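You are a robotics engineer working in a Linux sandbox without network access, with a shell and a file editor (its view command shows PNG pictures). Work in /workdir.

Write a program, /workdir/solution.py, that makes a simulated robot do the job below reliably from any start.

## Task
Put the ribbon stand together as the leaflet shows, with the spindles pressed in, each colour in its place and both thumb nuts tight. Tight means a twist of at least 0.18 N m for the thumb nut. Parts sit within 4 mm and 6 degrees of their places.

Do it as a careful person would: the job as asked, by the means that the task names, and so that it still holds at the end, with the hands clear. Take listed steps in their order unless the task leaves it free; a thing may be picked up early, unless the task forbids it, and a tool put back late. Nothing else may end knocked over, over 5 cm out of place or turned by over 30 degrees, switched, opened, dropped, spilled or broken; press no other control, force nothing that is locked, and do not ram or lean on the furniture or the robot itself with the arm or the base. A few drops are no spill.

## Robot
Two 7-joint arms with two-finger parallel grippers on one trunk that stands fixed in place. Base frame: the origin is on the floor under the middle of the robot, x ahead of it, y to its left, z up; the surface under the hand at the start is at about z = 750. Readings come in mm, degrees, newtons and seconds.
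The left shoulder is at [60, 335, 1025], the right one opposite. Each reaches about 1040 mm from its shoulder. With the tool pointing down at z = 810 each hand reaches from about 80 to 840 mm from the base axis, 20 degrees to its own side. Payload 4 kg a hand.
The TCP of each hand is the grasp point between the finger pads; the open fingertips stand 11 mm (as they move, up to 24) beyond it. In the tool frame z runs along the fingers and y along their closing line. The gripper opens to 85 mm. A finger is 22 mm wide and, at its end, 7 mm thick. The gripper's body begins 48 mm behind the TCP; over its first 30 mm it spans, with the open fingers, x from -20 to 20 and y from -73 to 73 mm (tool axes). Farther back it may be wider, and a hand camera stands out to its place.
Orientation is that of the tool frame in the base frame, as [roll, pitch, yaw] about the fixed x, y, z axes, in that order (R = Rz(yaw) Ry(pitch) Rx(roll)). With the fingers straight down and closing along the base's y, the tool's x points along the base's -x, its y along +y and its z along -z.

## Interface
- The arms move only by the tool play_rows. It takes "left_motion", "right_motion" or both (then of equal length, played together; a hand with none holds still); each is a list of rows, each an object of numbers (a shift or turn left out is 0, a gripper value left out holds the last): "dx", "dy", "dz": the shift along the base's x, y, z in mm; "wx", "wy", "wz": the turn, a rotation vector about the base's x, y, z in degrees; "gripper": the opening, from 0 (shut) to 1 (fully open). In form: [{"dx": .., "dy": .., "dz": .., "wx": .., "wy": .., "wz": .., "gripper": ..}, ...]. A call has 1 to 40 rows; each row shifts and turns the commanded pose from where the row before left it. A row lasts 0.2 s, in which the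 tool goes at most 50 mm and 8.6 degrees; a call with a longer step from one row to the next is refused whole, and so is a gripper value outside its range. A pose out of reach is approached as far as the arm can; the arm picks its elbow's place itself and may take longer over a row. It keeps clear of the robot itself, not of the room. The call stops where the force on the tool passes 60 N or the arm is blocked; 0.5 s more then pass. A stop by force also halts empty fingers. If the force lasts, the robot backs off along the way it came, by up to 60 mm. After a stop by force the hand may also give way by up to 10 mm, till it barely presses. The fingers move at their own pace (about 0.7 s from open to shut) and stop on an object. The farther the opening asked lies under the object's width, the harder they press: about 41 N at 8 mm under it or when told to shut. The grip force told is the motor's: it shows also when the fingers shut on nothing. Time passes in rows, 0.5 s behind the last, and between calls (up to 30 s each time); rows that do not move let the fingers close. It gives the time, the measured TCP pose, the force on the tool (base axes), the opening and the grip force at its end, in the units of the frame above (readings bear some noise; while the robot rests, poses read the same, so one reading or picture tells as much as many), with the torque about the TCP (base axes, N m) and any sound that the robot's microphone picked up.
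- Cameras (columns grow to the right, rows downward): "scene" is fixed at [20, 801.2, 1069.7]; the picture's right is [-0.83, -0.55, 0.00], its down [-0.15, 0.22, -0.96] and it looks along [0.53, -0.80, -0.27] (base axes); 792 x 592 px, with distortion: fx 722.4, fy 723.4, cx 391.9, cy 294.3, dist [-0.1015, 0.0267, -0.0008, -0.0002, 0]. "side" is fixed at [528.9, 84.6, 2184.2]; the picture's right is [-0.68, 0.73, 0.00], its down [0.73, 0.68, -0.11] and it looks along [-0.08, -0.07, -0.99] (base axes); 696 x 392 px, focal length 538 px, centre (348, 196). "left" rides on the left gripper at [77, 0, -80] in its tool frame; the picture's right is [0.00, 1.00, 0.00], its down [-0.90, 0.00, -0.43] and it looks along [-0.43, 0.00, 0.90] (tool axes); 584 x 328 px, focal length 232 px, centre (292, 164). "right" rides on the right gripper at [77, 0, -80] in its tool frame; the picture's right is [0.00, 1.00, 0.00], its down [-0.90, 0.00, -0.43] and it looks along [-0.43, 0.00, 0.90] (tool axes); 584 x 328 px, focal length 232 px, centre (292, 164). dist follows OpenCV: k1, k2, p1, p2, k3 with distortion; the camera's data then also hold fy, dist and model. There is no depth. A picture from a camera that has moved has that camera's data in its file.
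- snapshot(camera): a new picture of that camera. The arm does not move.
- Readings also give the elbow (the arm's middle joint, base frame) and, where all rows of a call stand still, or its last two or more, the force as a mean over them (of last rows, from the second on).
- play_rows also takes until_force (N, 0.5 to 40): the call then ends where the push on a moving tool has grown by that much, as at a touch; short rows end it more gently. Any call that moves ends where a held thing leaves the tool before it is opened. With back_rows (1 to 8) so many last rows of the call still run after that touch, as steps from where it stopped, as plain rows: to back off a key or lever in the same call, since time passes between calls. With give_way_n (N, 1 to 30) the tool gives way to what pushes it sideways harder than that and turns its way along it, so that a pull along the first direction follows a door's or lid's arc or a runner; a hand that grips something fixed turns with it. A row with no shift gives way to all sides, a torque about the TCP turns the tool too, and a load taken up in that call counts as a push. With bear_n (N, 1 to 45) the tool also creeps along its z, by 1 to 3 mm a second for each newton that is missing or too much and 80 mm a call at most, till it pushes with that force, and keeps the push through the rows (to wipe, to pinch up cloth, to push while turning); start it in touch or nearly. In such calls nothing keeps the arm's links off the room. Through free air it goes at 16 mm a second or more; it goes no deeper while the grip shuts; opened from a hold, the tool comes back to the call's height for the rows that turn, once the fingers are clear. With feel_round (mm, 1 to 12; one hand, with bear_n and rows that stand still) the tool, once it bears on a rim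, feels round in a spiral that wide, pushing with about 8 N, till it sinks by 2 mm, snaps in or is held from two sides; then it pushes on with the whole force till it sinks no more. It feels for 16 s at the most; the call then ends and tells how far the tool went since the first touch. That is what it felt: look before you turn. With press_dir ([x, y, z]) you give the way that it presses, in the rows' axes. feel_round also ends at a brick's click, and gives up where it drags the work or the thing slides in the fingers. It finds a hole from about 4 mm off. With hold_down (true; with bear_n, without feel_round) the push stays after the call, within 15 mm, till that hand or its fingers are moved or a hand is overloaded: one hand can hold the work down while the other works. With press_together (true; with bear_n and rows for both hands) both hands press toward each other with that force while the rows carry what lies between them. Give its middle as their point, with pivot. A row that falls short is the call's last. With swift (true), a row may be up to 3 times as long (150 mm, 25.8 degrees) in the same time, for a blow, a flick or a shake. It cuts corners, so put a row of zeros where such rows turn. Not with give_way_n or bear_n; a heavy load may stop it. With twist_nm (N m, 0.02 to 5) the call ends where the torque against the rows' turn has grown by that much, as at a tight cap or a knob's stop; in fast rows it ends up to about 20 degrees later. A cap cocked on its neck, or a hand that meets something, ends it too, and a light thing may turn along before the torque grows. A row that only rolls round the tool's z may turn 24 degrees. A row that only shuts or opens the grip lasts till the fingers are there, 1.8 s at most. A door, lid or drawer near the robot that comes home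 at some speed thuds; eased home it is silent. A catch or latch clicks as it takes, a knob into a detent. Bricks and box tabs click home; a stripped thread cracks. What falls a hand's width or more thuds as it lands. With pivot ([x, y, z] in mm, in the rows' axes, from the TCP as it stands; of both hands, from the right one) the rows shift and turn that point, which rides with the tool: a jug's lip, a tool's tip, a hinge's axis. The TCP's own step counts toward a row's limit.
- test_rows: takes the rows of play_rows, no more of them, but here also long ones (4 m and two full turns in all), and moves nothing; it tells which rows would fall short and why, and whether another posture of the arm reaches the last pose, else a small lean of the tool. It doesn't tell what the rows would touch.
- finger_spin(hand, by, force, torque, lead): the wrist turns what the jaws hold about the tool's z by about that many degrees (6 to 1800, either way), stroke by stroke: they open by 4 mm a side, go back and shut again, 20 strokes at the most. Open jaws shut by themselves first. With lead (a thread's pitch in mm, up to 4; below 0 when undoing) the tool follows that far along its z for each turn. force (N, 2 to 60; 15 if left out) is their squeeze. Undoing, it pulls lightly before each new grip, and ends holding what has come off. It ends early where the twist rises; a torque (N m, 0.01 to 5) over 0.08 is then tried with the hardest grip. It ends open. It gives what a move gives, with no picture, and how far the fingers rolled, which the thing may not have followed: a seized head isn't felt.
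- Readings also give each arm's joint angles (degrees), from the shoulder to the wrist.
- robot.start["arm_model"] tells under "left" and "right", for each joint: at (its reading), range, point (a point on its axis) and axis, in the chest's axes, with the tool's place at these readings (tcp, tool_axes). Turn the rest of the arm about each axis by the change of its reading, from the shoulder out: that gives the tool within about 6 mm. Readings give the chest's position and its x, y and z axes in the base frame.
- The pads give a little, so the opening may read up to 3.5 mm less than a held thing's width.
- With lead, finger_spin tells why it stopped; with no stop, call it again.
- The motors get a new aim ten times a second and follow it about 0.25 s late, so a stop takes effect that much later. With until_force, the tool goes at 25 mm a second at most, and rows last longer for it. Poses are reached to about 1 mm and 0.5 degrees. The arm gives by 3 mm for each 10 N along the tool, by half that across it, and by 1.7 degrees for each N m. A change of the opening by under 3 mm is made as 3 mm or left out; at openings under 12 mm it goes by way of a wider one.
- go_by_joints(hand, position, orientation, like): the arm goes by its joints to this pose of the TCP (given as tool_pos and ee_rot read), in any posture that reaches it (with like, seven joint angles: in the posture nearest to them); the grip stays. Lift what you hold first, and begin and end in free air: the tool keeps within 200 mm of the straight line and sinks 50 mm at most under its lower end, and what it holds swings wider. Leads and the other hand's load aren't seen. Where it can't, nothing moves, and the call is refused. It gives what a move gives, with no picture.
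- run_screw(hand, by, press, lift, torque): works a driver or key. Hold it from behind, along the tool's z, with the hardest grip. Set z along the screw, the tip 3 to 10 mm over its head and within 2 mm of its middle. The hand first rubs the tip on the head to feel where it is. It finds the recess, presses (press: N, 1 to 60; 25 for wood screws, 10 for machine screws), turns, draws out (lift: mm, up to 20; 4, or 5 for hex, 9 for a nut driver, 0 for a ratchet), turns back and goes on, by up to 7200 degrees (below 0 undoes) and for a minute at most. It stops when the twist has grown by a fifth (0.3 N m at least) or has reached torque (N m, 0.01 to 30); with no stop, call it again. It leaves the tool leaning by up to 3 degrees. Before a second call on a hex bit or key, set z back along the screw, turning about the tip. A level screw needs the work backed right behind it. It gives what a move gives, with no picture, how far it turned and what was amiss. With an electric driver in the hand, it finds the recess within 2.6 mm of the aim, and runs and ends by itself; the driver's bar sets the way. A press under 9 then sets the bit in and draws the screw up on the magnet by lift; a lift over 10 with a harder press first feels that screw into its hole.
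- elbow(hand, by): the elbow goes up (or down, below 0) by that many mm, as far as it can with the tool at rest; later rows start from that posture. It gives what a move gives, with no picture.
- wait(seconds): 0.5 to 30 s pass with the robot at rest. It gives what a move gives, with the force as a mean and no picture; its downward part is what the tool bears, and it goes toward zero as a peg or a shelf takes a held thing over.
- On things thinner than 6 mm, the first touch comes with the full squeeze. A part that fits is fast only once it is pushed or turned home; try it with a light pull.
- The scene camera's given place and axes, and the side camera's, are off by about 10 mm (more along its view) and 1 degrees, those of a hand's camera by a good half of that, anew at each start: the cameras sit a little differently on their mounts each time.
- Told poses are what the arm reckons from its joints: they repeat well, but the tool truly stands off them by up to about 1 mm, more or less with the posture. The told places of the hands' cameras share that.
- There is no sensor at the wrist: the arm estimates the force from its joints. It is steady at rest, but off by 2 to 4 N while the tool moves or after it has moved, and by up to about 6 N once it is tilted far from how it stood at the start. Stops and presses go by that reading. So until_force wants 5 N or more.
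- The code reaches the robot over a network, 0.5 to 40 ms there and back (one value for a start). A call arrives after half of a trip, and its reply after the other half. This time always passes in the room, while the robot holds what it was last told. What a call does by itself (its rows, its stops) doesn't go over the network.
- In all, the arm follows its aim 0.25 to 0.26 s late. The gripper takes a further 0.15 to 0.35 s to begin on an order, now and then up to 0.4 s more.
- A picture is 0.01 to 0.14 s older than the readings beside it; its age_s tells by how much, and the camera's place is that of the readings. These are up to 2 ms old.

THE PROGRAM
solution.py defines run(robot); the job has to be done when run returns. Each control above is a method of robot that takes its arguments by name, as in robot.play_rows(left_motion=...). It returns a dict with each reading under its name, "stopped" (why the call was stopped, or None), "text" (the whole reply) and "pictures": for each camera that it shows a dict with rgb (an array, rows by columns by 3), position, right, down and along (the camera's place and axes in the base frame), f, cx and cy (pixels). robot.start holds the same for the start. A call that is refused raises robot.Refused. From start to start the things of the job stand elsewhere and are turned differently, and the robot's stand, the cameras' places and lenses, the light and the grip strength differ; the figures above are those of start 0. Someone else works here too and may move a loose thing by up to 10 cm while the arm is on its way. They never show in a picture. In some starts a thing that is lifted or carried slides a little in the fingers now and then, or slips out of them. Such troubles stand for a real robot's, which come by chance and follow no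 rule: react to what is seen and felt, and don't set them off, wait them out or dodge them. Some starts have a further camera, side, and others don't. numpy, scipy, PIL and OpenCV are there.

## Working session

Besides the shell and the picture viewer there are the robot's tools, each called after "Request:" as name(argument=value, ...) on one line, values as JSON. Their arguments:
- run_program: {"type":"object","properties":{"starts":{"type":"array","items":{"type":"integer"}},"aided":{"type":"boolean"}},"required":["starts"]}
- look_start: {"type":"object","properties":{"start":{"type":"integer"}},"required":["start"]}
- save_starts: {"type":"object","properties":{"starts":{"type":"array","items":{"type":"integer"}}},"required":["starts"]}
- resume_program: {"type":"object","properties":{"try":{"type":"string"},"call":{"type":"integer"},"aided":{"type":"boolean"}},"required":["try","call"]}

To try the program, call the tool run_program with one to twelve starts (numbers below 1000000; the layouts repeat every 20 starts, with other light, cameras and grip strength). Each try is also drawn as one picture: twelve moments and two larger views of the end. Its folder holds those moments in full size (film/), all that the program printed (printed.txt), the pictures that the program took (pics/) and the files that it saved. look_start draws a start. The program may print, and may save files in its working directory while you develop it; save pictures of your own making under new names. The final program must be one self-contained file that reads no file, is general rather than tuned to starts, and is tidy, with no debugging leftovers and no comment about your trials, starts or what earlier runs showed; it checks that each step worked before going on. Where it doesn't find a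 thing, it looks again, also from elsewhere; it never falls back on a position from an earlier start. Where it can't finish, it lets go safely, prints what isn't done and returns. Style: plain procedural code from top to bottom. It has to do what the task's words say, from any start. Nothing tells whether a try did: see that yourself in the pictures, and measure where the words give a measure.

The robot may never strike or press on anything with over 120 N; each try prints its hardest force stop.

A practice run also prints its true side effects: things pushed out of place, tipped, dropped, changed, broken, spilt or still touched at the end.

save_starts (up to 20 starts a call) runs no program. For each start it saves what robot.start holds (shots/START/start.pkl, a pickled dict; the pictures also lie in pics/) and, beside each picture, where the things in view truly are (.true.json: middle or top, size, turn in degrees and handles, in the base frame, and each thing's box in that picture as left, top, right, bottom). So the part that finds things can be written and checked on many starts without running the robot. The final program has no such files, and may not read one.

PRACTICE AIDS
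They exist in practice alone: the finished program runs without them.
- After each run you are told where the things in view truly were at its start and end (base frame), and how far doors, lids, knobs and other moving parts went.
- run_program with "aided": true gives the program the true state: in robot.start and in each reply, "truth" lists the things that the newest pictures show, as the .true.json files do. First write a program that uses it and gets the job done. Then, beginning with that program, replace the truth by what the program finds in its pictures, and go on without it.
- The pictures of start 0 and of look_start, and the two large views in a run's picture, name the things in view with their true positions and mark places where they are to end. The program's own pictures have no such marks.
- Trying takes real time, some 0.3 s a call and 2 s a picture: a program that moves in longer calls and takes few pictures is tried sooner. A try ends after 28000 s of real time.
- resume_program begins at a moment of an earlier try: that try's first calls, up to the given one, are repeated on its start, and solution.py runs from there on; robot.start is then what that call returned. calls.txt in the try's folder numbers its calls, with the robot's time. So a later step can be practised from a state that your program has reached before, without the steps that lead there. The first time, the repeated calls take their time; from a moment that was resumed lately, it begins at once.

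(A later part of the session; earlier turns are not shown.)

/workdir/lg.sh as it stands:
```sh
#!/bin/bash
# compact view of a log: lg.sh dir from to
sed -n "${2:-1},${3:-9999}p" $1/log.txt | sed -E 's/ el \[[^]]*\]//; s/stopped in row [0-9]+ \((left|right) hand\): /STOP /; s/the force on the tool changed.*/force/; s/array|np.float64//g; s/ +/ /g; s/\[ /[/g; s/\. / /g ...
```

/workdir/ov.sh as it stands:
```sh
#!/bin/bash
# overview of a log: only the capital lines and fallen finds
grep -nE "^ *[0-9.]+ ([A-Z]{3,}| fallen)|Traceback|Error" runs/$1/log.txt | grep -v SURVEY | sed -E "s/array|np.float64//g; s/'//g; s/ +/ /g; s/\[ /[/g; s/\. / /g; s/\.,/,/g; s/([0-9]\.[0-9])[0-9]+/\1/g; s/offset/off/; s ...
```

```bash
cd /workdir && W=175 ./lg.sh runs/023_start205 239 290; for r in 210 211 215; do echo == $r; W=200 ./ov.sh 023_start$r | grep -v "PLAN.*None$" | tail -n +6 | head -24; done
```

```text
 311.2 fallen white [(([433., 150., 778.]), 90, 0.81, 368, 'vs truth [0.3 0.2 0.3] tilt 90'), (([446., 261., 776.]), 95, 0.36, 265, 'vs truth [16.1 91.6 -3.7] tilt 90')]
 311.2 PLAN white None
 311.2 PLAN white {'hand': 'right', 'offset': 0, 'lean': 55.96280651000238, 'room': 8, 'take': ([392.3, 165.3, 795.3, 159.1, -34 , 0 ]), 'rise': (7.350445735034214), 'cost': (
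 311.2 PLAN white {'hand': 'left', 'offset': 0, 'lean': 0, 'room': 16, 'take': ([355 , 510 , 798.6, -1.3, 0 , 0 ]), 'rise': (0.0), 'cost': (1.2351779708472097), 'goal': None, 
 344.4 move l [400 430 944 45 0 0.] err [0.1 -0.5 0.8 0.1 -0.3 0.1] F [-0.1, -1.3, 1.2] o 85.3 
 350.5 move r [417.2 150.1 934 159.1 0 0 ] err [0.9 -0.2 -0.9 0.2 0.3 -0.2] F [0.8, 1.2, 1.9] o 85.3 
 350.5 look 47 r take
 350.5 spot white True [432.4 149.1 778.3] q0.78 q0.78 n109 vs truth [-0.3 -0.6 0.3] tilt 90
 352.2 move r [391.6 164.1 929 159.8 -34 0 ] err [0.4 -0 -0.3 0.2 -0.1 0.2] F [-0.1, -0.6, 0.9] o 64.4 
 356.2 move r [391.6 164.1 848.4 159.8 -34 0 ] err [0.1 0.2 -0.8 0.2 -0.1 0.2] F [-0.2, -1.1, -0.2] o 64.4 12 
 356.2 look 48 r take
 356.2 spot white True [432.2 149.1 778.3] q0.56 q0.56 n220 vs truth [-0.4 -0.4 0.3] tilt 90
 357.2 move r [391.6 164.6 842.4 159.1 -34 0 ] err [0.1 0.1 -0.3 0 -0 0.1] F [1.6, -0.9, -0.8] o 64.4 
 359.9 move r [391.6 164.6 795.3 159.1 -34 0 ] err [-0.2 -0.3 0.1 0 -0 0.1] F [2.2, 0.8, 1.0] o 64.4 8 
 361.6 fingers r 0 -> 55.4 Tz -0.32 
 362.9 move r [391.6 164.6 817.3 159.1 -34 0 ] err [-0.1 -0 -0 0 -0 0.1] F [-1.0, -0.7, 1.9] o 55.4 
 362.9 TAKE white held
 364.8 move r [391.5 164.6 964.3 159.1 -34 0 ] err [-0.4 -0.1 0 0 -0 0 ] F [0.1, -0.4, 0.7] o 55.4 
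 368.6 move r [358.8 493.2 903.7 102.8 56 0 ] err [-25.6 -44.2 65.9 2.7 -4.2 1.7] F [0.6, 3.2, 0.9] o 55.1 stops so far: 1, the hardest at 60 N STOP the force on the tool pass
 370.5 move r [358.8 493.2 903.7 102.8 56 0 ] err [-20.6 -7.2 48.8 0.9 1 -1.5] F [2.3, 3.6, 0.4] o 55.1 stops so far: 2, the hardest at 60 N STOP the force on the tool passed 
 372.3 move r [338.2 486 1034.3 103.6 56.9 -1.5] err [-3.2 -0.5 -49.3 -0.4 -1.1 3.1] F [0.9, 3.6, 0.0] o 55.1 stops so far: 3, the hardest at 60 N STOP the arm was blocked (ha
 376.9 move r [510 -335 1034.3 0 0 0 ] err [-0.5 -0.4 0.3 0.1 -0.1 -0.1] F [0.3, 0.3, -0.1] o 55.1 stops so far: 3, the hardest at 60 N
 382.1 move r [358.8 493.2 903.7 102.8 56 0 ] err [3.6 -7.6 59.7 -2.3 0.8 -0.4] F [1.2, -0.1, 0.0] o 55.1 stops so far: 4, the hardest at 60 N STOP the force on the tool passe
 382.1 SETDOWN white held
 387.0 move r [391.4 164.7 905.6 159.1 -34 0 ] err [-1.1 0.4 1.6 0.2 0.2 0.4] F [1.2, -0.6, -0.4] o 55.1 stops so far: 4, the hardest at 60 N
 390.8 move r [391.4 164.7 835.6 159.1 -34 0 ] err [-1.4 0.1 0.4 0.2 0.2 0.4] F [-0.2, 0.4, 0.7] o 55.1 12 stops so far: 4, the hardest at 60 N
 393.3 move r [391.4 164.7 795.6 159.1 -34 0 ] err [-0.4 0.3 -0.1 0.2 -0.1 0 ] F [0.6, 0.1, -1.1] o 55.1 7 stops so far: 4, the hardest at 60 N
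 394.4 fingers r 72 -> 72.4 Tz -0.22 stops so far: 4, the hardest at 60 N
 396.5 move r [391.2 164.8 929 159.2 -34 0 ] err [-0.4 0.2 0.5 0.1 -0.1 0 ] F [1.0, -0.5, -0.2] o 72.4 stops so far: 4, the hardest at 60 N
 396.5 SETDOWN white loose
 402.7 move r [400 -430 944 -45 0 0.] err [-1.3 -0.4 1.3 -0.1 0.2 0.1] F [1.0, 2.2, 0.9] o 72.4 stops so far: 4, the hardest at 60 N
== 210
70: 108.1 TAKE spindle 1 held
79: 118.0 PLACE spindle 1 lost False
89: 123.8 SEATED spindle 1 False lost q0.1 n312 vs truth [-157.9 44.4 57.5] tilt 93
90: 123.8 SEARCH spindle 1
99: 133.5 fallen spindle []
108: 172.9 fallen spindle []
117: 213.0 fallen spindle [(([816, 189, 760.]), 90, 0.6, 289, vs truth [-1.9 -0.2 1.4] tilt 93), (([816, 189, 760.]), 90, 0.6, 289, vs truth [-1.9 -0.1 1.3] tilt 93)]
118: 213.0 PLAN spindle 1 {hand: right, off: 0, lean: 56.0, take -118  -34 , rise: (5.6), cost: (13.1), leave 10.1 56.1, drop: (0.0)}
123: 250.3 TAKE spindle 1 lost
124: 250.3 SEARCH spindle 1
134: 265.3 fallen spindle [(([819, 187, 763.]), 92, 0.5, 462, vs truth [1.5 -2.6 2.4] tilt 93), (([819, 187, 763.]), 92, 0.5, 464, vs truth [1.6 -2.5 2 ] tilt 93)]
135: 265.3 PLAN spindle 1 {hand: right, off: 27, lean: 57.7, take -117.2 -34 , rise: (8.3), cost: (15.6), leave 10.1 57.8, drop: (0.0)}
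140: 302.3 TAKE spindle 1 lost
141: 302.3 SEARCH spindle 1
151: 316.5 fallen spindle [(([815, 190, 762.]), 96, 0.5, 472, vs truth [-1.4 0.1 -3.5] tilt 93), (([819, 187, 763.]), 90, 0.5, 466, vs truth [1.4 -2.9 3 ] tilt 93)]
152: 316.5 PLAN spindle 1 {hand: right, off: 0, lean: 61.9, take -116.8 -34 , rise: (7.4), cost: (18.7), leave 10.1 61.9, drop: (0.0)}
161: 316.5 PLAN spindle 1 {hand: right, off: 0, lean: -59.9, take 63.2 36 , rise: (7.4), cost: (10.8), goal: ([555 , -489.4, 761.9]), leave -90  33.1, drop: (8.8)}
162: 316.5 PLAN spindle 1 {hand: right, off: -30, lean: 59.0, take 90  -34 , rise: (7.2), cost: (11.8), leave 74.1 59 , drop: (0.0)}
176: 367.8 TAKE spindle 1 held
183: 385.8 SETDOWN spindle 1 loose
184: 385.8 PLAN spindle 1 {hand: right, off: -30, lean: 59.0, take 90  -34 , rise: (7.2), cost: (11.8), leave 74.1 59 , drop: (0.0)}
192: 399.0 TAKE spindle 1 loose
193: 399.0 PLAN spindle 1 {hand: right, off: 0, lean: 24, take 14  24 , rise: (0.0), cost: (4.2), leave 34.1 24 , drop: (0.0)}
198: 405.6 TAKE spindle 1 lost
== 211
70: 109.3 TAKE spindle 1 held
89: 130.9 PLACE spindle 1 placed True
94: 133.7 SEATED spindle 1 True placed q0.5 n63 vs truth [1 -1.3 -1.6] tilt 0
95: 133.7 PLAN spindle 2 {hand: left, off: 0, lean: 15, take -9  15 , rise: (0.0), cost: (2.5), leave -12.8 14.3, drop: (0.0)}
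107: 147.2 TAKE spindle 2 held
114: 160.0 SETDOWN spindle 2 loose
126: 169.9 TAKE spindle 2 held
127: 169.9 SLIDE spindle 2 19.6
132: 177.1 PLACE spindle 2 lost False
142: 183.1 SEATED spindle 2 False lost q0.1 n184 vs truth [65.6 17.3 36.7] tilt 93
143: 183.1 SEARCH spindle 2
153: 198.3 fallen spindle [(([675, -23, 781.]), 94, 0.6, 461, vs truth [0.1 -0.3 -2.5] tilt 93), (([675, -23, 781.]), 93, 0.6, 460, vs truth [0.1 -0.3 -2.5] tilt 93)]
155: 198.3 PLAN spindle 2 {hand: right, off: -30, lean: -93.5, take -1  0 , rise: (6.3), cost: (4.7), goal: ([655 , -169.4, 761.9]), leave -90  -0.6, drop: (3.2)}
156: 198.3 PLAN spindle 2 {hand: left, off: 0, lean: 59.0, take 90  -34 , rise: (8.8), cost: (11.5), leave 35.2 57.9, drop: (0.0)}
168: 243.2 TAKE spindle 2 held
175: 258.8 SETDOWN spindle 2 loose
176: 258.8 PLAN spindle 2 {hand: left, off: 0, lean: 59.0, take 90  -34 , rise: (8.8), cost: (11.5), leave 35.2 57.9, drop: (0.0)}
189: 279.5 TAKE spindle 2 held
213: 308.2 PLACE spindle 2 placed True
218: 310.6 SEATED spindle 2 True placed q0.7 n104 vs truth [1.7 0 -0.3] tilt 0
219: 310.6 PLAN spindle 3 {hand: left, off: 0, lean: 0, take -36.1 0 , rise: (0.0), cost: (0.6), leave -40.7 -0.3, drop: (0.0)}
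231: 324.7 TAKE spindle 3 held
234: 328.0 DROP spindle 3 carry [622.1 224.3 900.6]
236: 328.8 SEARCH spindle 3
== 215
67: 135.2 fallen spindle [(([647, 264, 766.]), 93, 0.5, 389, vs truth [0.2 2.7 -0.6] tilt 97), (([647, 263, 765.]), 94, 0.5, 386, vs truth [0.2 1.7 -1.9] tilt 97)]
77: 177.6 fallen spindle []
87: 222.6 fallen spindle [(([647, 264, 768.]), 95, 0.5, 458, vs truth [0.5 2.4 -0.5] tilt 97)]
96: 263.1 fallen spindle []
106: 302.4 fallen spindle []
116: 347.4 fallen spindle []
117: 347.4 PLAN spindle 1 {hand: left, off: -30, lean: 61.0, take 67.6 -34 , rise: (5.2), cost: (20.0), leave 8.3 61.1, drop: (0.0)}
118: 347.4 PLAN spindle 1 {hand: left, off: 15, lean: 95.0, take 67.6 -0 , rise: (5.1), cost: (5.0), goal: ([595 , 470.6, 761.9]), leave 90  2.1, drop: (5.9)}
119: 347.4 PLAN spindle 1 {hand: left, off: 0, lean: 59.0, take 90  -34 , rise: (8.8), cost: (10.3), leave 8.3 59 , drop: (0.0)}
130: 392.1 TAKE spindle 1 loose
131: 392.1 PLAN spindle 1 {hand: left, off: -15, lean: 61.0, take 67.9 -34 , rise: (6.5), cost: (16.7), leave 8.3 61.1, drop: (0.0)}
132: 392.1 PLAN spindle 1 {hand: left, off: 0, lean: 83.0, take 67.9 -12 , rise: (5.8), cost: (7.7), goal: ([595 , 470.6, 761.9]), leave 90  -9.9, drop: (6.4)}
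133: 392.1 PLAN spindle 1 {hand: left, off: 0, lean: 59.0, take 90  -34 , rise: (8.8), cost: (10.3), leave 8.3 59 , drop: (0.0)}
146: 408.2 TAKE spindle 1 held
153: 423.0 SETDOWN spindle 1 loose
154: 423.0 PLAN spindle 1 {hand: left, off: 0, lean: 59.0, take 90  -34 , rise: (8.8), cost: (10.3), leave 8.3 59 , drop: (0.0)}
166: 437.7 TAKE spindle 1 held
190: 466.3 PLACE spindle 1 placed True
195: 468.9 SEATED spindle 1 True placed q0.7 n105 vs truth [0.7 1.1 -0.5] tilt 0
196: 468.9 PLAN spindle 2 {hand: left, off: 0, lean: 8, take -9.1 8 , rise: (0.0), cost: (1.4), leave -14.2 8 , drop: (0.0)}
208: 482.6 TAKE spindle 2 held
213: 490.3 DROP spindle 2 down [633.5 1.7 888.2]
224: 497.2 SEATED spindle 2 False lost q0.1 n192 vs truth [7.8 63.2 36.5] tilt 93
225: 497.2 SEARCH spindle 2
```

```bash
cd /workdir && W=200 ./lg.sh runs/023_start211 120 133; echo; W=200 ./lg.sh runs/023_start210 64 80
```

```text
 163.7 look 26 l take
 163.7 spot spindle 2 True [630.2 404.4 754 ] q0.81 q0.81 n82 vs truth [0.2 -0.6 0.5] tilt 0
 164.7 move l [627.1 404.9 909 -9 15 0 ] err [0.4 0.7 0.2 0 0.2 0 ] F [0.4, -0.9, 1.3] o 28.5 
 167.2 move l [627.1 404.9 864.5 -9 15 0 ] err [0.1 0.6 -0.6 0 0.2 0 ] F [0.4, 0.3, 0.7] o 28.5 8 
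 168.6 fingers l 0 -> 11.5 Tz 0.03 
 169.9 move l [627.1 404.9 886.5 -9 15 0 ] err [-0.2 -0.5 -0.1 0 0.2 0 ] F [1.7, -0.2, -0.1] o 11.5 
 169.9 TAKE spindle 2 held
 169.9 SLIDE spindle 2 19.658645568214265
 171.7 move l [627 404.7 1009.5 -9 15.1 0 ] err [0 -0 0.5 0 -0.3 0 ] F [0.5, 0.1, -1.1] o 11.5 
 175.2 move l [677.6 -3.9 989.5 -12.8 14.5 -0.8] err [0.1 1 -1 -0 0 -0.1] F [-0.8, -1.5, 0.2] o 0.0 heard: thud STOP the held thing left the tool; the commanded pose is now the measured one
 176.4 move l [677.6 -3.9 989.5 -12.8 14.5 -0.8] err [-0.3 -0.5 0.3 -0 0 -0.1] F [0.5, -1.1, 0.1] o 0.0 
 177.1 move l [677.5 -4.1 989.6 -12.8 14.5 -0.8] err [-0.2 -0.2 0.2 -0 0 -0 ] F [0.5, -1.1, 0.1] o 0.0 
 177.1 PLACE spindle 2 lost False
 178.5 move l [635.3 -2 944 -12.8 14.5 0 ] err [-0.3 0.7 -0.3 0 0.1 0.1] F [-0.1, -0.3, 0.4] o 84.7 

 101.7 look 19 l take
 101.7 spot spindle 1 True [630.5 261 754 ] q0.69 q0.69 n73 vs truth [-0.5 -3 4.5] tilt 0
 102.7 move l [630.5 261 909 -79.2 0 0 ] err [-0 0 0.3 -0.1 -0 -0.1] F [0.5, -1.0, 0.8] o 28.3 
 105.5 move l [630.5 261 860.2 -79.2 0 0 ] err [0.4 -0.1 -0.1 -0.1 -0 0 ] F [0.6, -0.8, 0.5] o 28.3 8 
 106.8 fingers l 0 -> 12.0 Tz -0.05 
 108.1 move l [630.5 261 882.2 -79.2 0 0 ] err [-0.1 0.3 0.6 0.4 -0 0 ] F [0.5, -1.2, -0.7] o 12.0 
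 108.1 TAKE spindle 1 held
 110.1 move l [630.5 261.1 1025 -79 0 0 ] err [-0.5 -0.3 0.3 0.2 -0 -0.1] F [1.8, -0.9, -0.4] o 11.5 
 112.4 move l [632 180.9 1005 -47.1 0 0 ] err [0.1 0.2 0.7 -0.3 -0.2 0.1] F [0.1, -0.1, 0.2] o 11.5 
 112.4 look 20 l line_up
 112.4 inhand spindle 1 True shift [-1.4 0.2 0 ] tilt 0.2 q0.40 n86 vs truth [-0.1 -0.7 7.2] tilt 0
 112.4 stand True [614 100.1 750 ] -0.01 q0.78 n278 vs truth [-1 0.1 0.5] tilt 0
 114.9 move l [633.2 181.1 913.5 -47.1 0 0 ] err [-0.2 -0 0.1 0.3 -0.2 0.1] F [0.8, 0.0, -0.5] o 11.5 
 116.6 move l [633.2 181.1 888.5 -47.1 0 0 ] err [0.3 0.1 -0.7 0.3 -0.2 0 ] F [1.2, -0.8, -0.2] o 0.0 9 STOP the held thing left the tool; the commanded pose is now the measured one
 118.0 move l [633.5 181.2 929 -46.8 -0.2 0 ] err [0 -0.7 0.1 -0.1 -0 0.1] F [1.2, -0.1, 1.3] o 0.0 
 118.0 PLACE spindle 1 lost False
 119.1 move l [634.5 178.8 944 -46.8 -0.2 0 ] err [-0.5 -0.2 0 0 0 0 ] F [0.9, -0.3, 1.3] o 85.1 
```

```bash
cd /workdir && W=220 ./ov.sh 023_start211 | grep -v "PLAN.*None$" | tail -n +30 | head -22;  echo; W=220 ./ov.sh 023_start215 | grep -v "PLAN.*None$" | tail -n +30 | head -24; echo;  W=220 ./ov.sh 023_start210 | grep -v "PLAN.*None$" | tail -n +30 | head -30
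```

```text
245: 337.8 fallen spindle [(([650, 88, 762.]), 94, 0.5, 442, vs truth [0.6 -1.1 -0.8] tilt 93), (([650, 88, 762.]), 94, 0.5, 442, vs truth [0.6 -1.1 -0.7] tilt 93)]
275: 337.8 ROOM spindle 3 False
276: 337.8 SEARCH spindle 3
285: 377.4 fallen spindle [(([650, 88, 761.]), 94, 0.5, 462, vs truth [0.2 -0.5 -2.7] tilt 93), (([650, 88, 761.]), 94, 0.5, 462, vs truth [0.2 -0.5 -2.8] tilt 93)]
323: 377.4 ROOM spindle 3 False
324: 377.4 SEARCH spindle 3
333: 418.7 fallen spindle [(([648, 91, 763.]), 91, 0.5, 474, vs truth [-1.3 2.6 3.1] tilt 93), (([649, 91, 763.]), 91, 0.5, 474, vs truth [-1.3 2.6 3.1] tilt 93)]
342: 460.4 fallen spindle []
352: 503.1 fallen spindle []
362: 549.7 fallen spindle [(([650, 78, 762.]), 92, 0.5, 327, vs truth [0.4 -9.6 1.9] tilt 93), (([650, 78, 762.]), 92, 0.5, 327, vs truth [0.4 -9.6 1.7] tilt 93)]
400: 549.7 ROOM spindle 3 False
401: 549.7 SEARCH spindle 3
410: 590.6 fallen spindle [(([650, 88, 762.]), 95, 0.5, 468, vs truth [0.2 -0.3 -2.6] tilt 93), (([650, 88, 762.]), 95, 0.5, 467, vs truth [0.1 -0.4 -2.5] tilt 93)]
419: 630.7 fallen spindle []
429: 672.8 fallen spindle []
476: 717.9 ROOM spindle 3 False
477: 717.9 SEARCH spindle 3
486: 730.0 fallen spindle [(([650, 88, 761.]), 94, 0.5, 457, vs truth [0 -0.7 -2.1] tilt 93), (([650, 88, 761.]), 94, 0.5, 458, vs truth [0 -0.7 -2.1] tilt 93)]
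495: 768.7 fallen spindle []
505: 804.0 fallen spindle []
515: 846.8 fallen spindle [(([650, 79, 760.]), 92, 0.5, 322, vs truth [0.4 -9 -0.4] tilt 93), (([650, 79, 760.]), 92, 0.5, 323, vs truth [0.5 -9 -0.4] tilt 93)]
524: 883.4 fallen spindle []

234: 506.7 fallen spindle [(([633, -3, 783.]), 93, 0.6, 471, vs truth [1.1 0.8 -0.1] tilt 93), (([633, -3, 783.]), 93, 0.6, 472, vs truth [1.1 0.8 -0.1] tilt 93)]
244: 543.1 SEATED spindle 2 False lost q0.1 n183 vs truth [7.7 63.6 36.5] tilt 93
245: 543.1 SEARCH spindle 2
254: 551.3 fallen spindle [(([633, -3, 783.]), 93, 0.6, 477, vs truth [1.2 0.8 0 ] tilt 93), (([633, -3, 783.]), 93, 0.6, 477, vs truth [1.2 0.8 0 ] tilt 93)]
264: 587.7 SEATED spindle 2 False lost q0.1 n184 vs truth [7.8 63.4 36.5] tilt 93
265: 587.7 SEARCH spindle 2
274: 597.3 fallen spindle [(([633, -3, 783.]), 93, 0.6, 469, vs truth [1.2 0.9 -0.2] tilt 93), (([633, -3, 783.]), 93, 0.6, 469, vs truth [1.2 0.9 -0.2] tilt 93)]
284: 633.5 SEATED spindle 2 False lost q0.1 n184 vs truth [7.8 63.6 36.5] tilt 93
285: 633.5 SEARCH spindle 2
294: 642.5 fallen spindle [(([633, -3, 783.]), 93, 0.6, 470, vs truth [1.1 0.8 -0.1] tilt 93), (([633, -3, 783.]), 93, 0.6, 470, vs truth [1 0.8 -0.1] tilt 93)]
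304: 678.7 SEATED spindle 2 False lost q0.1 n183 vs truth [7.8 63.4 36.5] tilt 93
305: 678.7 SEARCH spindle 2
314: 686.7 fallen spindle [(([633, -3, 783.]), 93, 0.6, 475, vs truth [1 0.6 -0.3] tilt 93), (([633, -3, 783.]), 93, 0.6, 475, vs truth [1 0.6 -0.3] tilt 93)]
324: 722.9 SEATED spindle 2 False lost q0.1 n185 vs truth [7.7 63.7 36.5] tilt 93
325: 722.9 SEARCH spindle 2
334: 732.4 fallen spindle [(([633, -3, 783.]), 93, 0.7, 469, vs truth [1 1 0.1] tilt 93), (([633, -3, 783.]), 93, 0.7, 469, vs truth [1 1 0.1] tilt 93)]
344: 768.4 SEATED spindle 2 False lost q0.1 n184 vs truth [7.9 63.7 36.5] tilt 93
345: 768.4 SEARCH spindle 2
354: 777.4 fallen spindle [(([633, -3, 783.]), 93, 0.6, 471, vs truth [1.1 1 -0 ] tilt 93), (([633, -3, 783.]), 93, 0.6, 470, vs truth [1.1 1 -0 ] tilt 93)]
364: 813.7 SEATED spindle 2 False lost q0.1 n183 vs truth [7.9 63.8 36.5] tilt 93
365: 813.7 SEARCH spindle 2
374: 821.7 fallen spindle [(([633, -3, 782.]), 93, 0.6, 477, vs truth [1.1 0.7 -0.7] tilt 93), (([633, -3, 782.]), 93, 0.6, 477, vs truth [1.1 0.7 -0.7] tilt 93)]
384: 858.0 SEATED spindle 2 False lost q0.2 n184 vs truth [7.4 63.6 36.5] tilt 93
385: 858.0 SEARCH spindle 2

199: 405.6 SEARCH spindle 1
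208: 414.8 fallen spindle [(([557, -490, 762.]), 95, 0.4, 350, vs truth [2.2 -1.3 -2.3] tilt 93), (([557, -489, 762.]), 94, 0.4, 348, vs truth [2.8 -0.9 -1.2] tilt 93)]
218: 455.8 fallen spindle []
227: 495.8 fallen spindle []
236: 534.7 fallen spindle []
245: 573.8 fallen spindle []
254: 614.2 fallen spindle []
263: 653.1 fallen spindle []
264: 653.1 PLAN spindle 1 {hand: right, off: -30, lean: 60.9, take 90.2 -34 , rise: (5.3), cost: (11.8), leave 74.1 61 , drop: (0.0)}
278: 704.6 TAKE spindle 1 held
298: 728.4 PLACE spindle 1 placed True
303: 731.0 SEATED spindle 1 True placed q0.8 n105 vs truth [0.1 -0.7 -0.5] tilt 0
304: 731.0 PLAN spindle 2 {hand: left, off: 0, lean: 0, take -28.7 0 , rise: (0.0), cost: (0.1), leave -30.4 0 , drop: (0.0)}
317: 748.7 TAKE spindle 2 held
322: 756.5 DROP spindle 2 down [633.1 99 842.6]
333: 763.5 SEATED spindle 2 False lost q0.1 n312 vs truth [-58.7 4.4 46.5] tilt 105
334: 763.5 SEARCH spindle 2
343: 775.5 fallen spindle [(([655, 141, 786.]), 106, 0.5, 477, vs truth [-0.8 0.4 -0.2] tilt 105), (([655, 141, 786.]), 106, 0.5, 477, vs truth [-0.8 0.3 -0.1] tilt 105)]
345: 775.5 PLAN spindle 2 {hand: left, off: 15, lean: 117.8, take -52.4 12 , rise: (4.3), cost: (7.7), goal: ([585 , 575.6, 761.9]), leave 90  24.8, drop: (9.0)}
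347: 775.5 PLAN spindle 2 {hand: left, off: 15, lean: 117.8, take -52.4 12 , rise: (4.3), cost: (8.1), goal: ([585 , 694.4, 761.9]), leave -90  24.8, drop: (9.0)}
349: 775.5 PLAN spindle 2 {hand: left, off: 15, lean: 117.8, take -52.4 12 , rise: (4.3), cost: (8.8), goal: ([627 , 593 , 761.9]), leave 135  24.8, drop: (9.0)}
350: 775.5 PLAN spindle 2 {hand: left, off: 0, lean: 59.0, take 135  -34 , rise: (8.8), cost: (11.3), leave 9.6 59 , drop: (0.0)}
358: 814.3 TAKE spindle 2 loose
360: 814.3 PLAN spindle 2 {hand: left, off: 27, lean: 117.8, take -52.7 12 , rise: (7.6), cost: (9.9), goal: ([585 , 575.6, 761.9]), leave 90  24.8, drop: (9.6)}
362: 814.3 PLAN spindle 2 {hand: left, off: 27, lean: 117.8, take -52.7 12 , rise: (7.6), cost: (10.3), goal: ([585 , 694.4, 761.9]), leave -90  24.8, drop: (9.6)}
364: 814.3 PLAN spindle 2 {hand: left, off: 27, lean: 117.8, take -52.7 12 , rise: (7.6), cost: (11.0), goal: ([627 , 593 , 761.9]), leave 135  24.8, drop: (9.6)}
365: 814.3 PLAN spindle 2 {hand: left, off: 0, lean: 59.0, take 135  -34 , rise: (8.8), cost: (11.3), leave 9.6 59 , drop: (0.0)}
378: 832.0 TAKE spindle 2 held
385: 850.9 SETDOWN spindle 2 loose
386: 850.9 PLAN spindle 2 {hand: left, off: 0, lean: 59.0, take 135  -34 , rise: (8.8), cost: (11.3), leave 9.6 59 , drop: (0.0)}
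```

```bash
cd /workdir && W=220 ./ov.sh 023_start210 | grep -v "PLAN.*None$" | tail -n +60 | head -12; W=185 ./lg.sh runs/023_start209 259 302;  W=185 ./lg.sh runs/023_start209 324 349
```

```text
398: 865.9 TAKE spindle 2 held
424: 916.0 PLACE spindle 2 placed False
435: 923.7 SEATED spindle 2 False lost q0.2 n312 vs truth [26.1 0.3 -3.5] tilt 30
436: 923.7 SEARCH spindle 2
445: 932.2 fallen spindle []
454: 971.5 fallen spindle []
464: 1010.8 fallen spindle []
474: 1053.5 fallen spindle []
483: 1092.6 fallen spindle []
493: 1123.5 fallen spindle []
503: 1160.7 fallen spindle []
513: 1193.0 SEATED spindle 2 False lost q0.3 n182 vs truth [26.2 0.3 -3.5] tilt 30
 724.9 PLAN spindle 2 {'hand': 'left', 'offset': -15, 'lean': 64.04365703202791, 'room': 16, 'take': ([556.5, 276 , 788.6, 61.8, -34 , 0 ]), 'rise': (4.2219330637202575), 'cost': (11.34
 757.4 move l [544.2 264.7 934 61.8 0 0 ] err [0.8 0.8 0.3 0.1 0.1 0.1] F [1.6, -0.2, 2.5] o 48.3 
 757.4 look 83 l take
 757.4 spot spindle 2 True [522.8 214.7 783.2] q0.45 q0.45 n115 vs truth [0.8 -7.4 2.9] tilt 81
 759.1 move l [556.2 276.5 929 61.6 -34 0 ] err [0.4 -0.4 0.4 -0.1 0.1 -0.1] F [1.2, -0.6, 4.0] o 28.3 
 763.6 move l [556.2 276.5 834 61.6 -34 0 ] err [0.4 -0.5 -0.4 -0.1 0.1 0 ] F [1.5, 0.2, 1.9] o 28.3 12 
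 763.6 look 84 l take
 763.6 spot spindle 2 True [522.8 215.5 783.2] q0.39 q0.39 n226 vs truth [0.9 -6.7 2.9] tilt 81
 764.6 move l [556.3 277.3 828 61.5 -34 0 ] err [0.1 -0.3 -0.2 -0 0.1 0 ] F [1.1, -0.7, 1.7] o 28.3 
 766.9 move l [556.3 277.3 788.6 61.5 -34 0 ] err [-0.2 -0.7 0.1 -0 0.1 0 ] F [1.0, -0.7, 1.3] o 28.3 8 
 768.2 fingers l 0 -> 11.5 Tz -0.11 
 769.5 move l [556.3 277.3 810.6 61.5 -34 0 ] err [0.2 -0.4 0.3 -0.1 0.1 0 ] F [0.3, -1.4, 0.2] o 11.5 
 769.5 TAKE spindle 2 held
 771.7 move l [556.4 277.1 979.6 61.5 -34 0 ] err [0 -0.1 0.4 0.1 0.1 -0.1] F [1.9, 0.7, -0.9] o 11.5 
 774.6 move l [522.7 100.9 990 8 15 0 ] err [-0.3 0.2 -0.6 0.1 -0.2 -0.2] F [1.9, 1.4, 0.0] o 11.5 
 774.6 look 85 l look_round
 774.6 stand True [566.3 101.2 750 ] 0.04 q0.80 n478 vs truth [1.3 1.2 0.5] tilt 0
 777.7 move l [569.3 99.2 967.1 8 64.1 0 ] err [0.1 -0.1 -0.4 0.2 0.3 0 ] F [0.2, -0.4, 2.5] o 11.5 
 777.7 look 86 l line_up
 777.7 inhand spindle 2 True shift [10.2 -1 -1.9] tilt 3.2 q0.31 n59 vs truth [4.5 2.2 4.1] tilt 179
 777.7 stand True [566.8 100.5 750 ] 0.02 q0.70 n153 vs truth [1.8 0.5 0.5] tilt 0
 781.0 move l [563.8 96.5 864.4 8 67.6 -0 ] err [0 0 0.1 0.2 -0 -0.1] F [0.0, 0.1, 0.1] o 11.5 
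 782.9 move l [563.8 96.5 839.4 8 67.6 -0 ] err [-0.6 0.2 -0.7 0.2 -0 -0 ] F [-1.0, 0.4, 1.7] o 11.5 9 
 782.9 look 87 l line_up
 782.9 inhand spindle 2 True shift [1.4 0 -10.7] tilt 15.8 q0.26 n57 vs truth [11 2.6 7.4] tilt 178
 782.9 stand True [566.8 100.8 750 ] -0.03 q0.67 n282 vs truth [1.8 0.8 0.5] tilt 0
 784.5 move l [559.7 96.2 839.1 8 83.4 0 ] err [0 -0.3 -0.4 0.1 0.1 0.3] F [-0.6, 0.5, -0.9] o 11.5 
 786.0 move l [559.7 96.2 820.9 8 83.4 0 ] err [-0.1 -0.8 4.1 0.1 0.6 0.1] F [-2.5, -0.8, 6.1] o 11.5 9 
 786.9 move l [559.6 95.4 828 8.1 84 0.1] err [0.3 0.5 -2.8 -0 -0.4 0 ] F [-0.8, -0.5, 5.9] o 11.5 
 788.5 move l [559.7 96.2 821 8 83.4 0 ] err [-0.1 0.2 4.1 -0 0.4 -0.2] F [-1.4, 0.4, 1.7] o 11.5 9 STOP force
 790.4 move l [559.6 96.4 929 7.9 83.8 -0.2] err [0.3 0.1 -0.3 0 0 -0.1] F [-1.0, 0.6, -0.3] o 11.5 
 790.4 PLACE spindle 2 held False
 791.5 move l [559.7 96.4 973.5 7.9 83.8 -0.2] err [0.2 0.2 0.3 0 0 -0 ] F [-0.4, -0.4, 0.0] o 11.5 
 796.2 move l [551.2 265.7 910.9 61.5 -14.7 0 ] err [-0.6 -0.2 -0.1 -0.2 0.1 -0.3] F [1.3, -0.7, 2.1] o 11.5 
 799.8 move l [551.2 265.7 840.9 61.5 -14.7 0 ] err [-0.5 -0.4 -0.2 0.1 0.2 0.2] F [2.6, -0.1, 1.3] o 11.5 12 
 801.7 move l [551.2 265.7 800.9 61.5 -14.7 0 ] err [-0.4 -0 14.6 -0 -0 0.1] F [2.0, -0.1, 3.0] o 11.5 7 STOP force
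 802.6 move l [550.8 265.7 818.5 61.5 -14.7 0.1] err [0 -0.1 -0.1 0 0 -0.1] F [-0.1, -1.6, 2.8] o 11.5 
 804.1 move l [551.2 265.7 811.5 61.5 -14.7 0 ] err [-0.3 0.4 0.7 -0 -0.3 0.1] F [2.9, -0.4, 4.4] o 11.5 7 
 805.5 move l [551.2 265.7 800.9 61.5 -14.7 0 ] err [0.2 1.6 1 -0 -0.3 0.1] F [1.2, 1.4, 6.6] o 11.9 7 
 807.0 fingers l 28 -> 27.6 Tz 0.01 
 809.1 move l [551.3 266.4 929 61.5 -14.8 0 ] err [-0.2 -0.3 -0.8 -0.1 0.2 -0.1] F [1.3, -1.3, 1.5] o 27.6 
 809.1 SETDOWN spindle 2 loose
 809.1 PLACE spindle 2 loose False
 809.1 PLAN spindle 2 {'hand': 'left', 'offset': -15, 'lean': 64.04365703202791, 'room': 16, 'take': ([556.3, 277.3, 788.6, 61.5, -34 , 0 ]), 'rise': (4.221933063720485), 'cost': (12.22
 833.6 TAKE spindle 2 held
 835.7 move l [544.1 271.5 969.2 59.9 -34.1 0 ] err [0.1 -0.3 0.1 0.1 -0.2 0 ] F [0.9, -2.1, 1.8] o 11.5 
 838.0 move l [530.2 77.5 990 39.9 15 0 ] err [-0.2 -0.2 0.5 -0.1 -0.2 -0.2] F [2.0, 0.6, -0.4] o 11.5 
 838.0 look 92 l look_round
 838.0 stand True [565.8 100.5 750 ] 0.04 q0.78 n466 vs truth [0.8 0.5 0.5] tilt 0
 841.1 move l [573.5 91.9 953 39.9 63.7 0 ] err [-0.2 0.3 -0.5 0.1 -0 0 ] F [0.0, -0.2, 0.2] o 11.5 
 841.1 look 93 l line_up
 841.1 inhand spindle 2 True shift [-3.5 -1 -13.9] tilt 12.4 q0.25 n55 vs truth [-4.1 -2.2 2.6] tilt 179
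 841.1 stand True [566.1 101.6 750 ] 0.03 q0.69 n148 vs truth [1.1 1.6 0.5] tilt 0
 844.3 move l [576.8 94.2 857.4 39.9 76.1 0 ] err [0.3 0 -0.2 0.1 0.2 0.2] F [0.8, 0.1, 0.1] o 11.5 
 846.0 move l [576.8 94.2 832.4 39.9 76.1 0 ] err [-0.3 -0.1 -0.3 0 -0.3 0.1] F [-1.0, -0.2, 0.1] o 11.5 9 
 846.0 look 94 l line_up
 846.0 inhand spindle 2 True shift [10.2 0.1 15.5] tilt 11.4 q0.21 n53 vs truth [0.1 1 7.5] tilt 169
 846.0 stand True [566.1 101 750 ] -0.02 q0.69 n257 vs truth [1.1 1 0.5] tilt 0
 848.2 move l [570.5 88.4 832.3 39.9 64.4 0 ] err [0.2 0.1 -0.3 0.1 -0 -0 ] F [0.2, 1.4, 0.3] o 11.5 
 849.3 move l [570.5 88.4 823 39.9 64.4 0 ] err [0.5 0.5 0 0.1 0.1 -0 ] F [0.2, -0.5, 1.6] o 11.5 9 
 850.8 move l [570.5 88.4 805 39.9 64.4 0 ] err [0.1 -0 7.1 0.2 0.4 -0 ] F [-0.3, 0.4, 2.1] o 11.5 7 STOP force
 851.7 move l [570.6 88.4 815.1 40.1 64.8 0 ] err [0 0 0.2 0 0 -0 ] F [0.0, 1.0, 0.4] o 11.5 
 853.3 move l [570.5 88.4 808.1 39.9 64.4 0 ] err [0.4 0.3 4.1 0.3 0.2 -0.1] F [0.7, 1.3, 0.8] o 11.5 7 STOP force
 855.8 bear l 26 {} None [570.7 87.9 811.9 40.6 65.8 -0.1] 
 858.3 bear l 32 {} None [571.1 88.1 811.4 40.7 66.3 -0.3] 
 860.8 bear l 38 {} None [572.1 88.9 807.1 40.8 66.8 -0.5] 
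 863.4 bear l 44 {} None [572.2 88.9 791.7 40.9 67.2 -0.5] 
 865.5 move l [572.2 88.9 929 40.9 67.2 -0.5] err [-1.7 -0.1 -26.1 -0.7 -2.6 0.5] F [0.6, 0.1, -0.7] o 11.5 
 865.5 PLACE spindle 2 held False
 866.8 move l [570.5 88.8 969.1 40.2 64.6 -0.1] err [0.5 -0.3 0.1 0 0 -0 ] F [-0.7, 1.0, -1.0] o 11.5 
```

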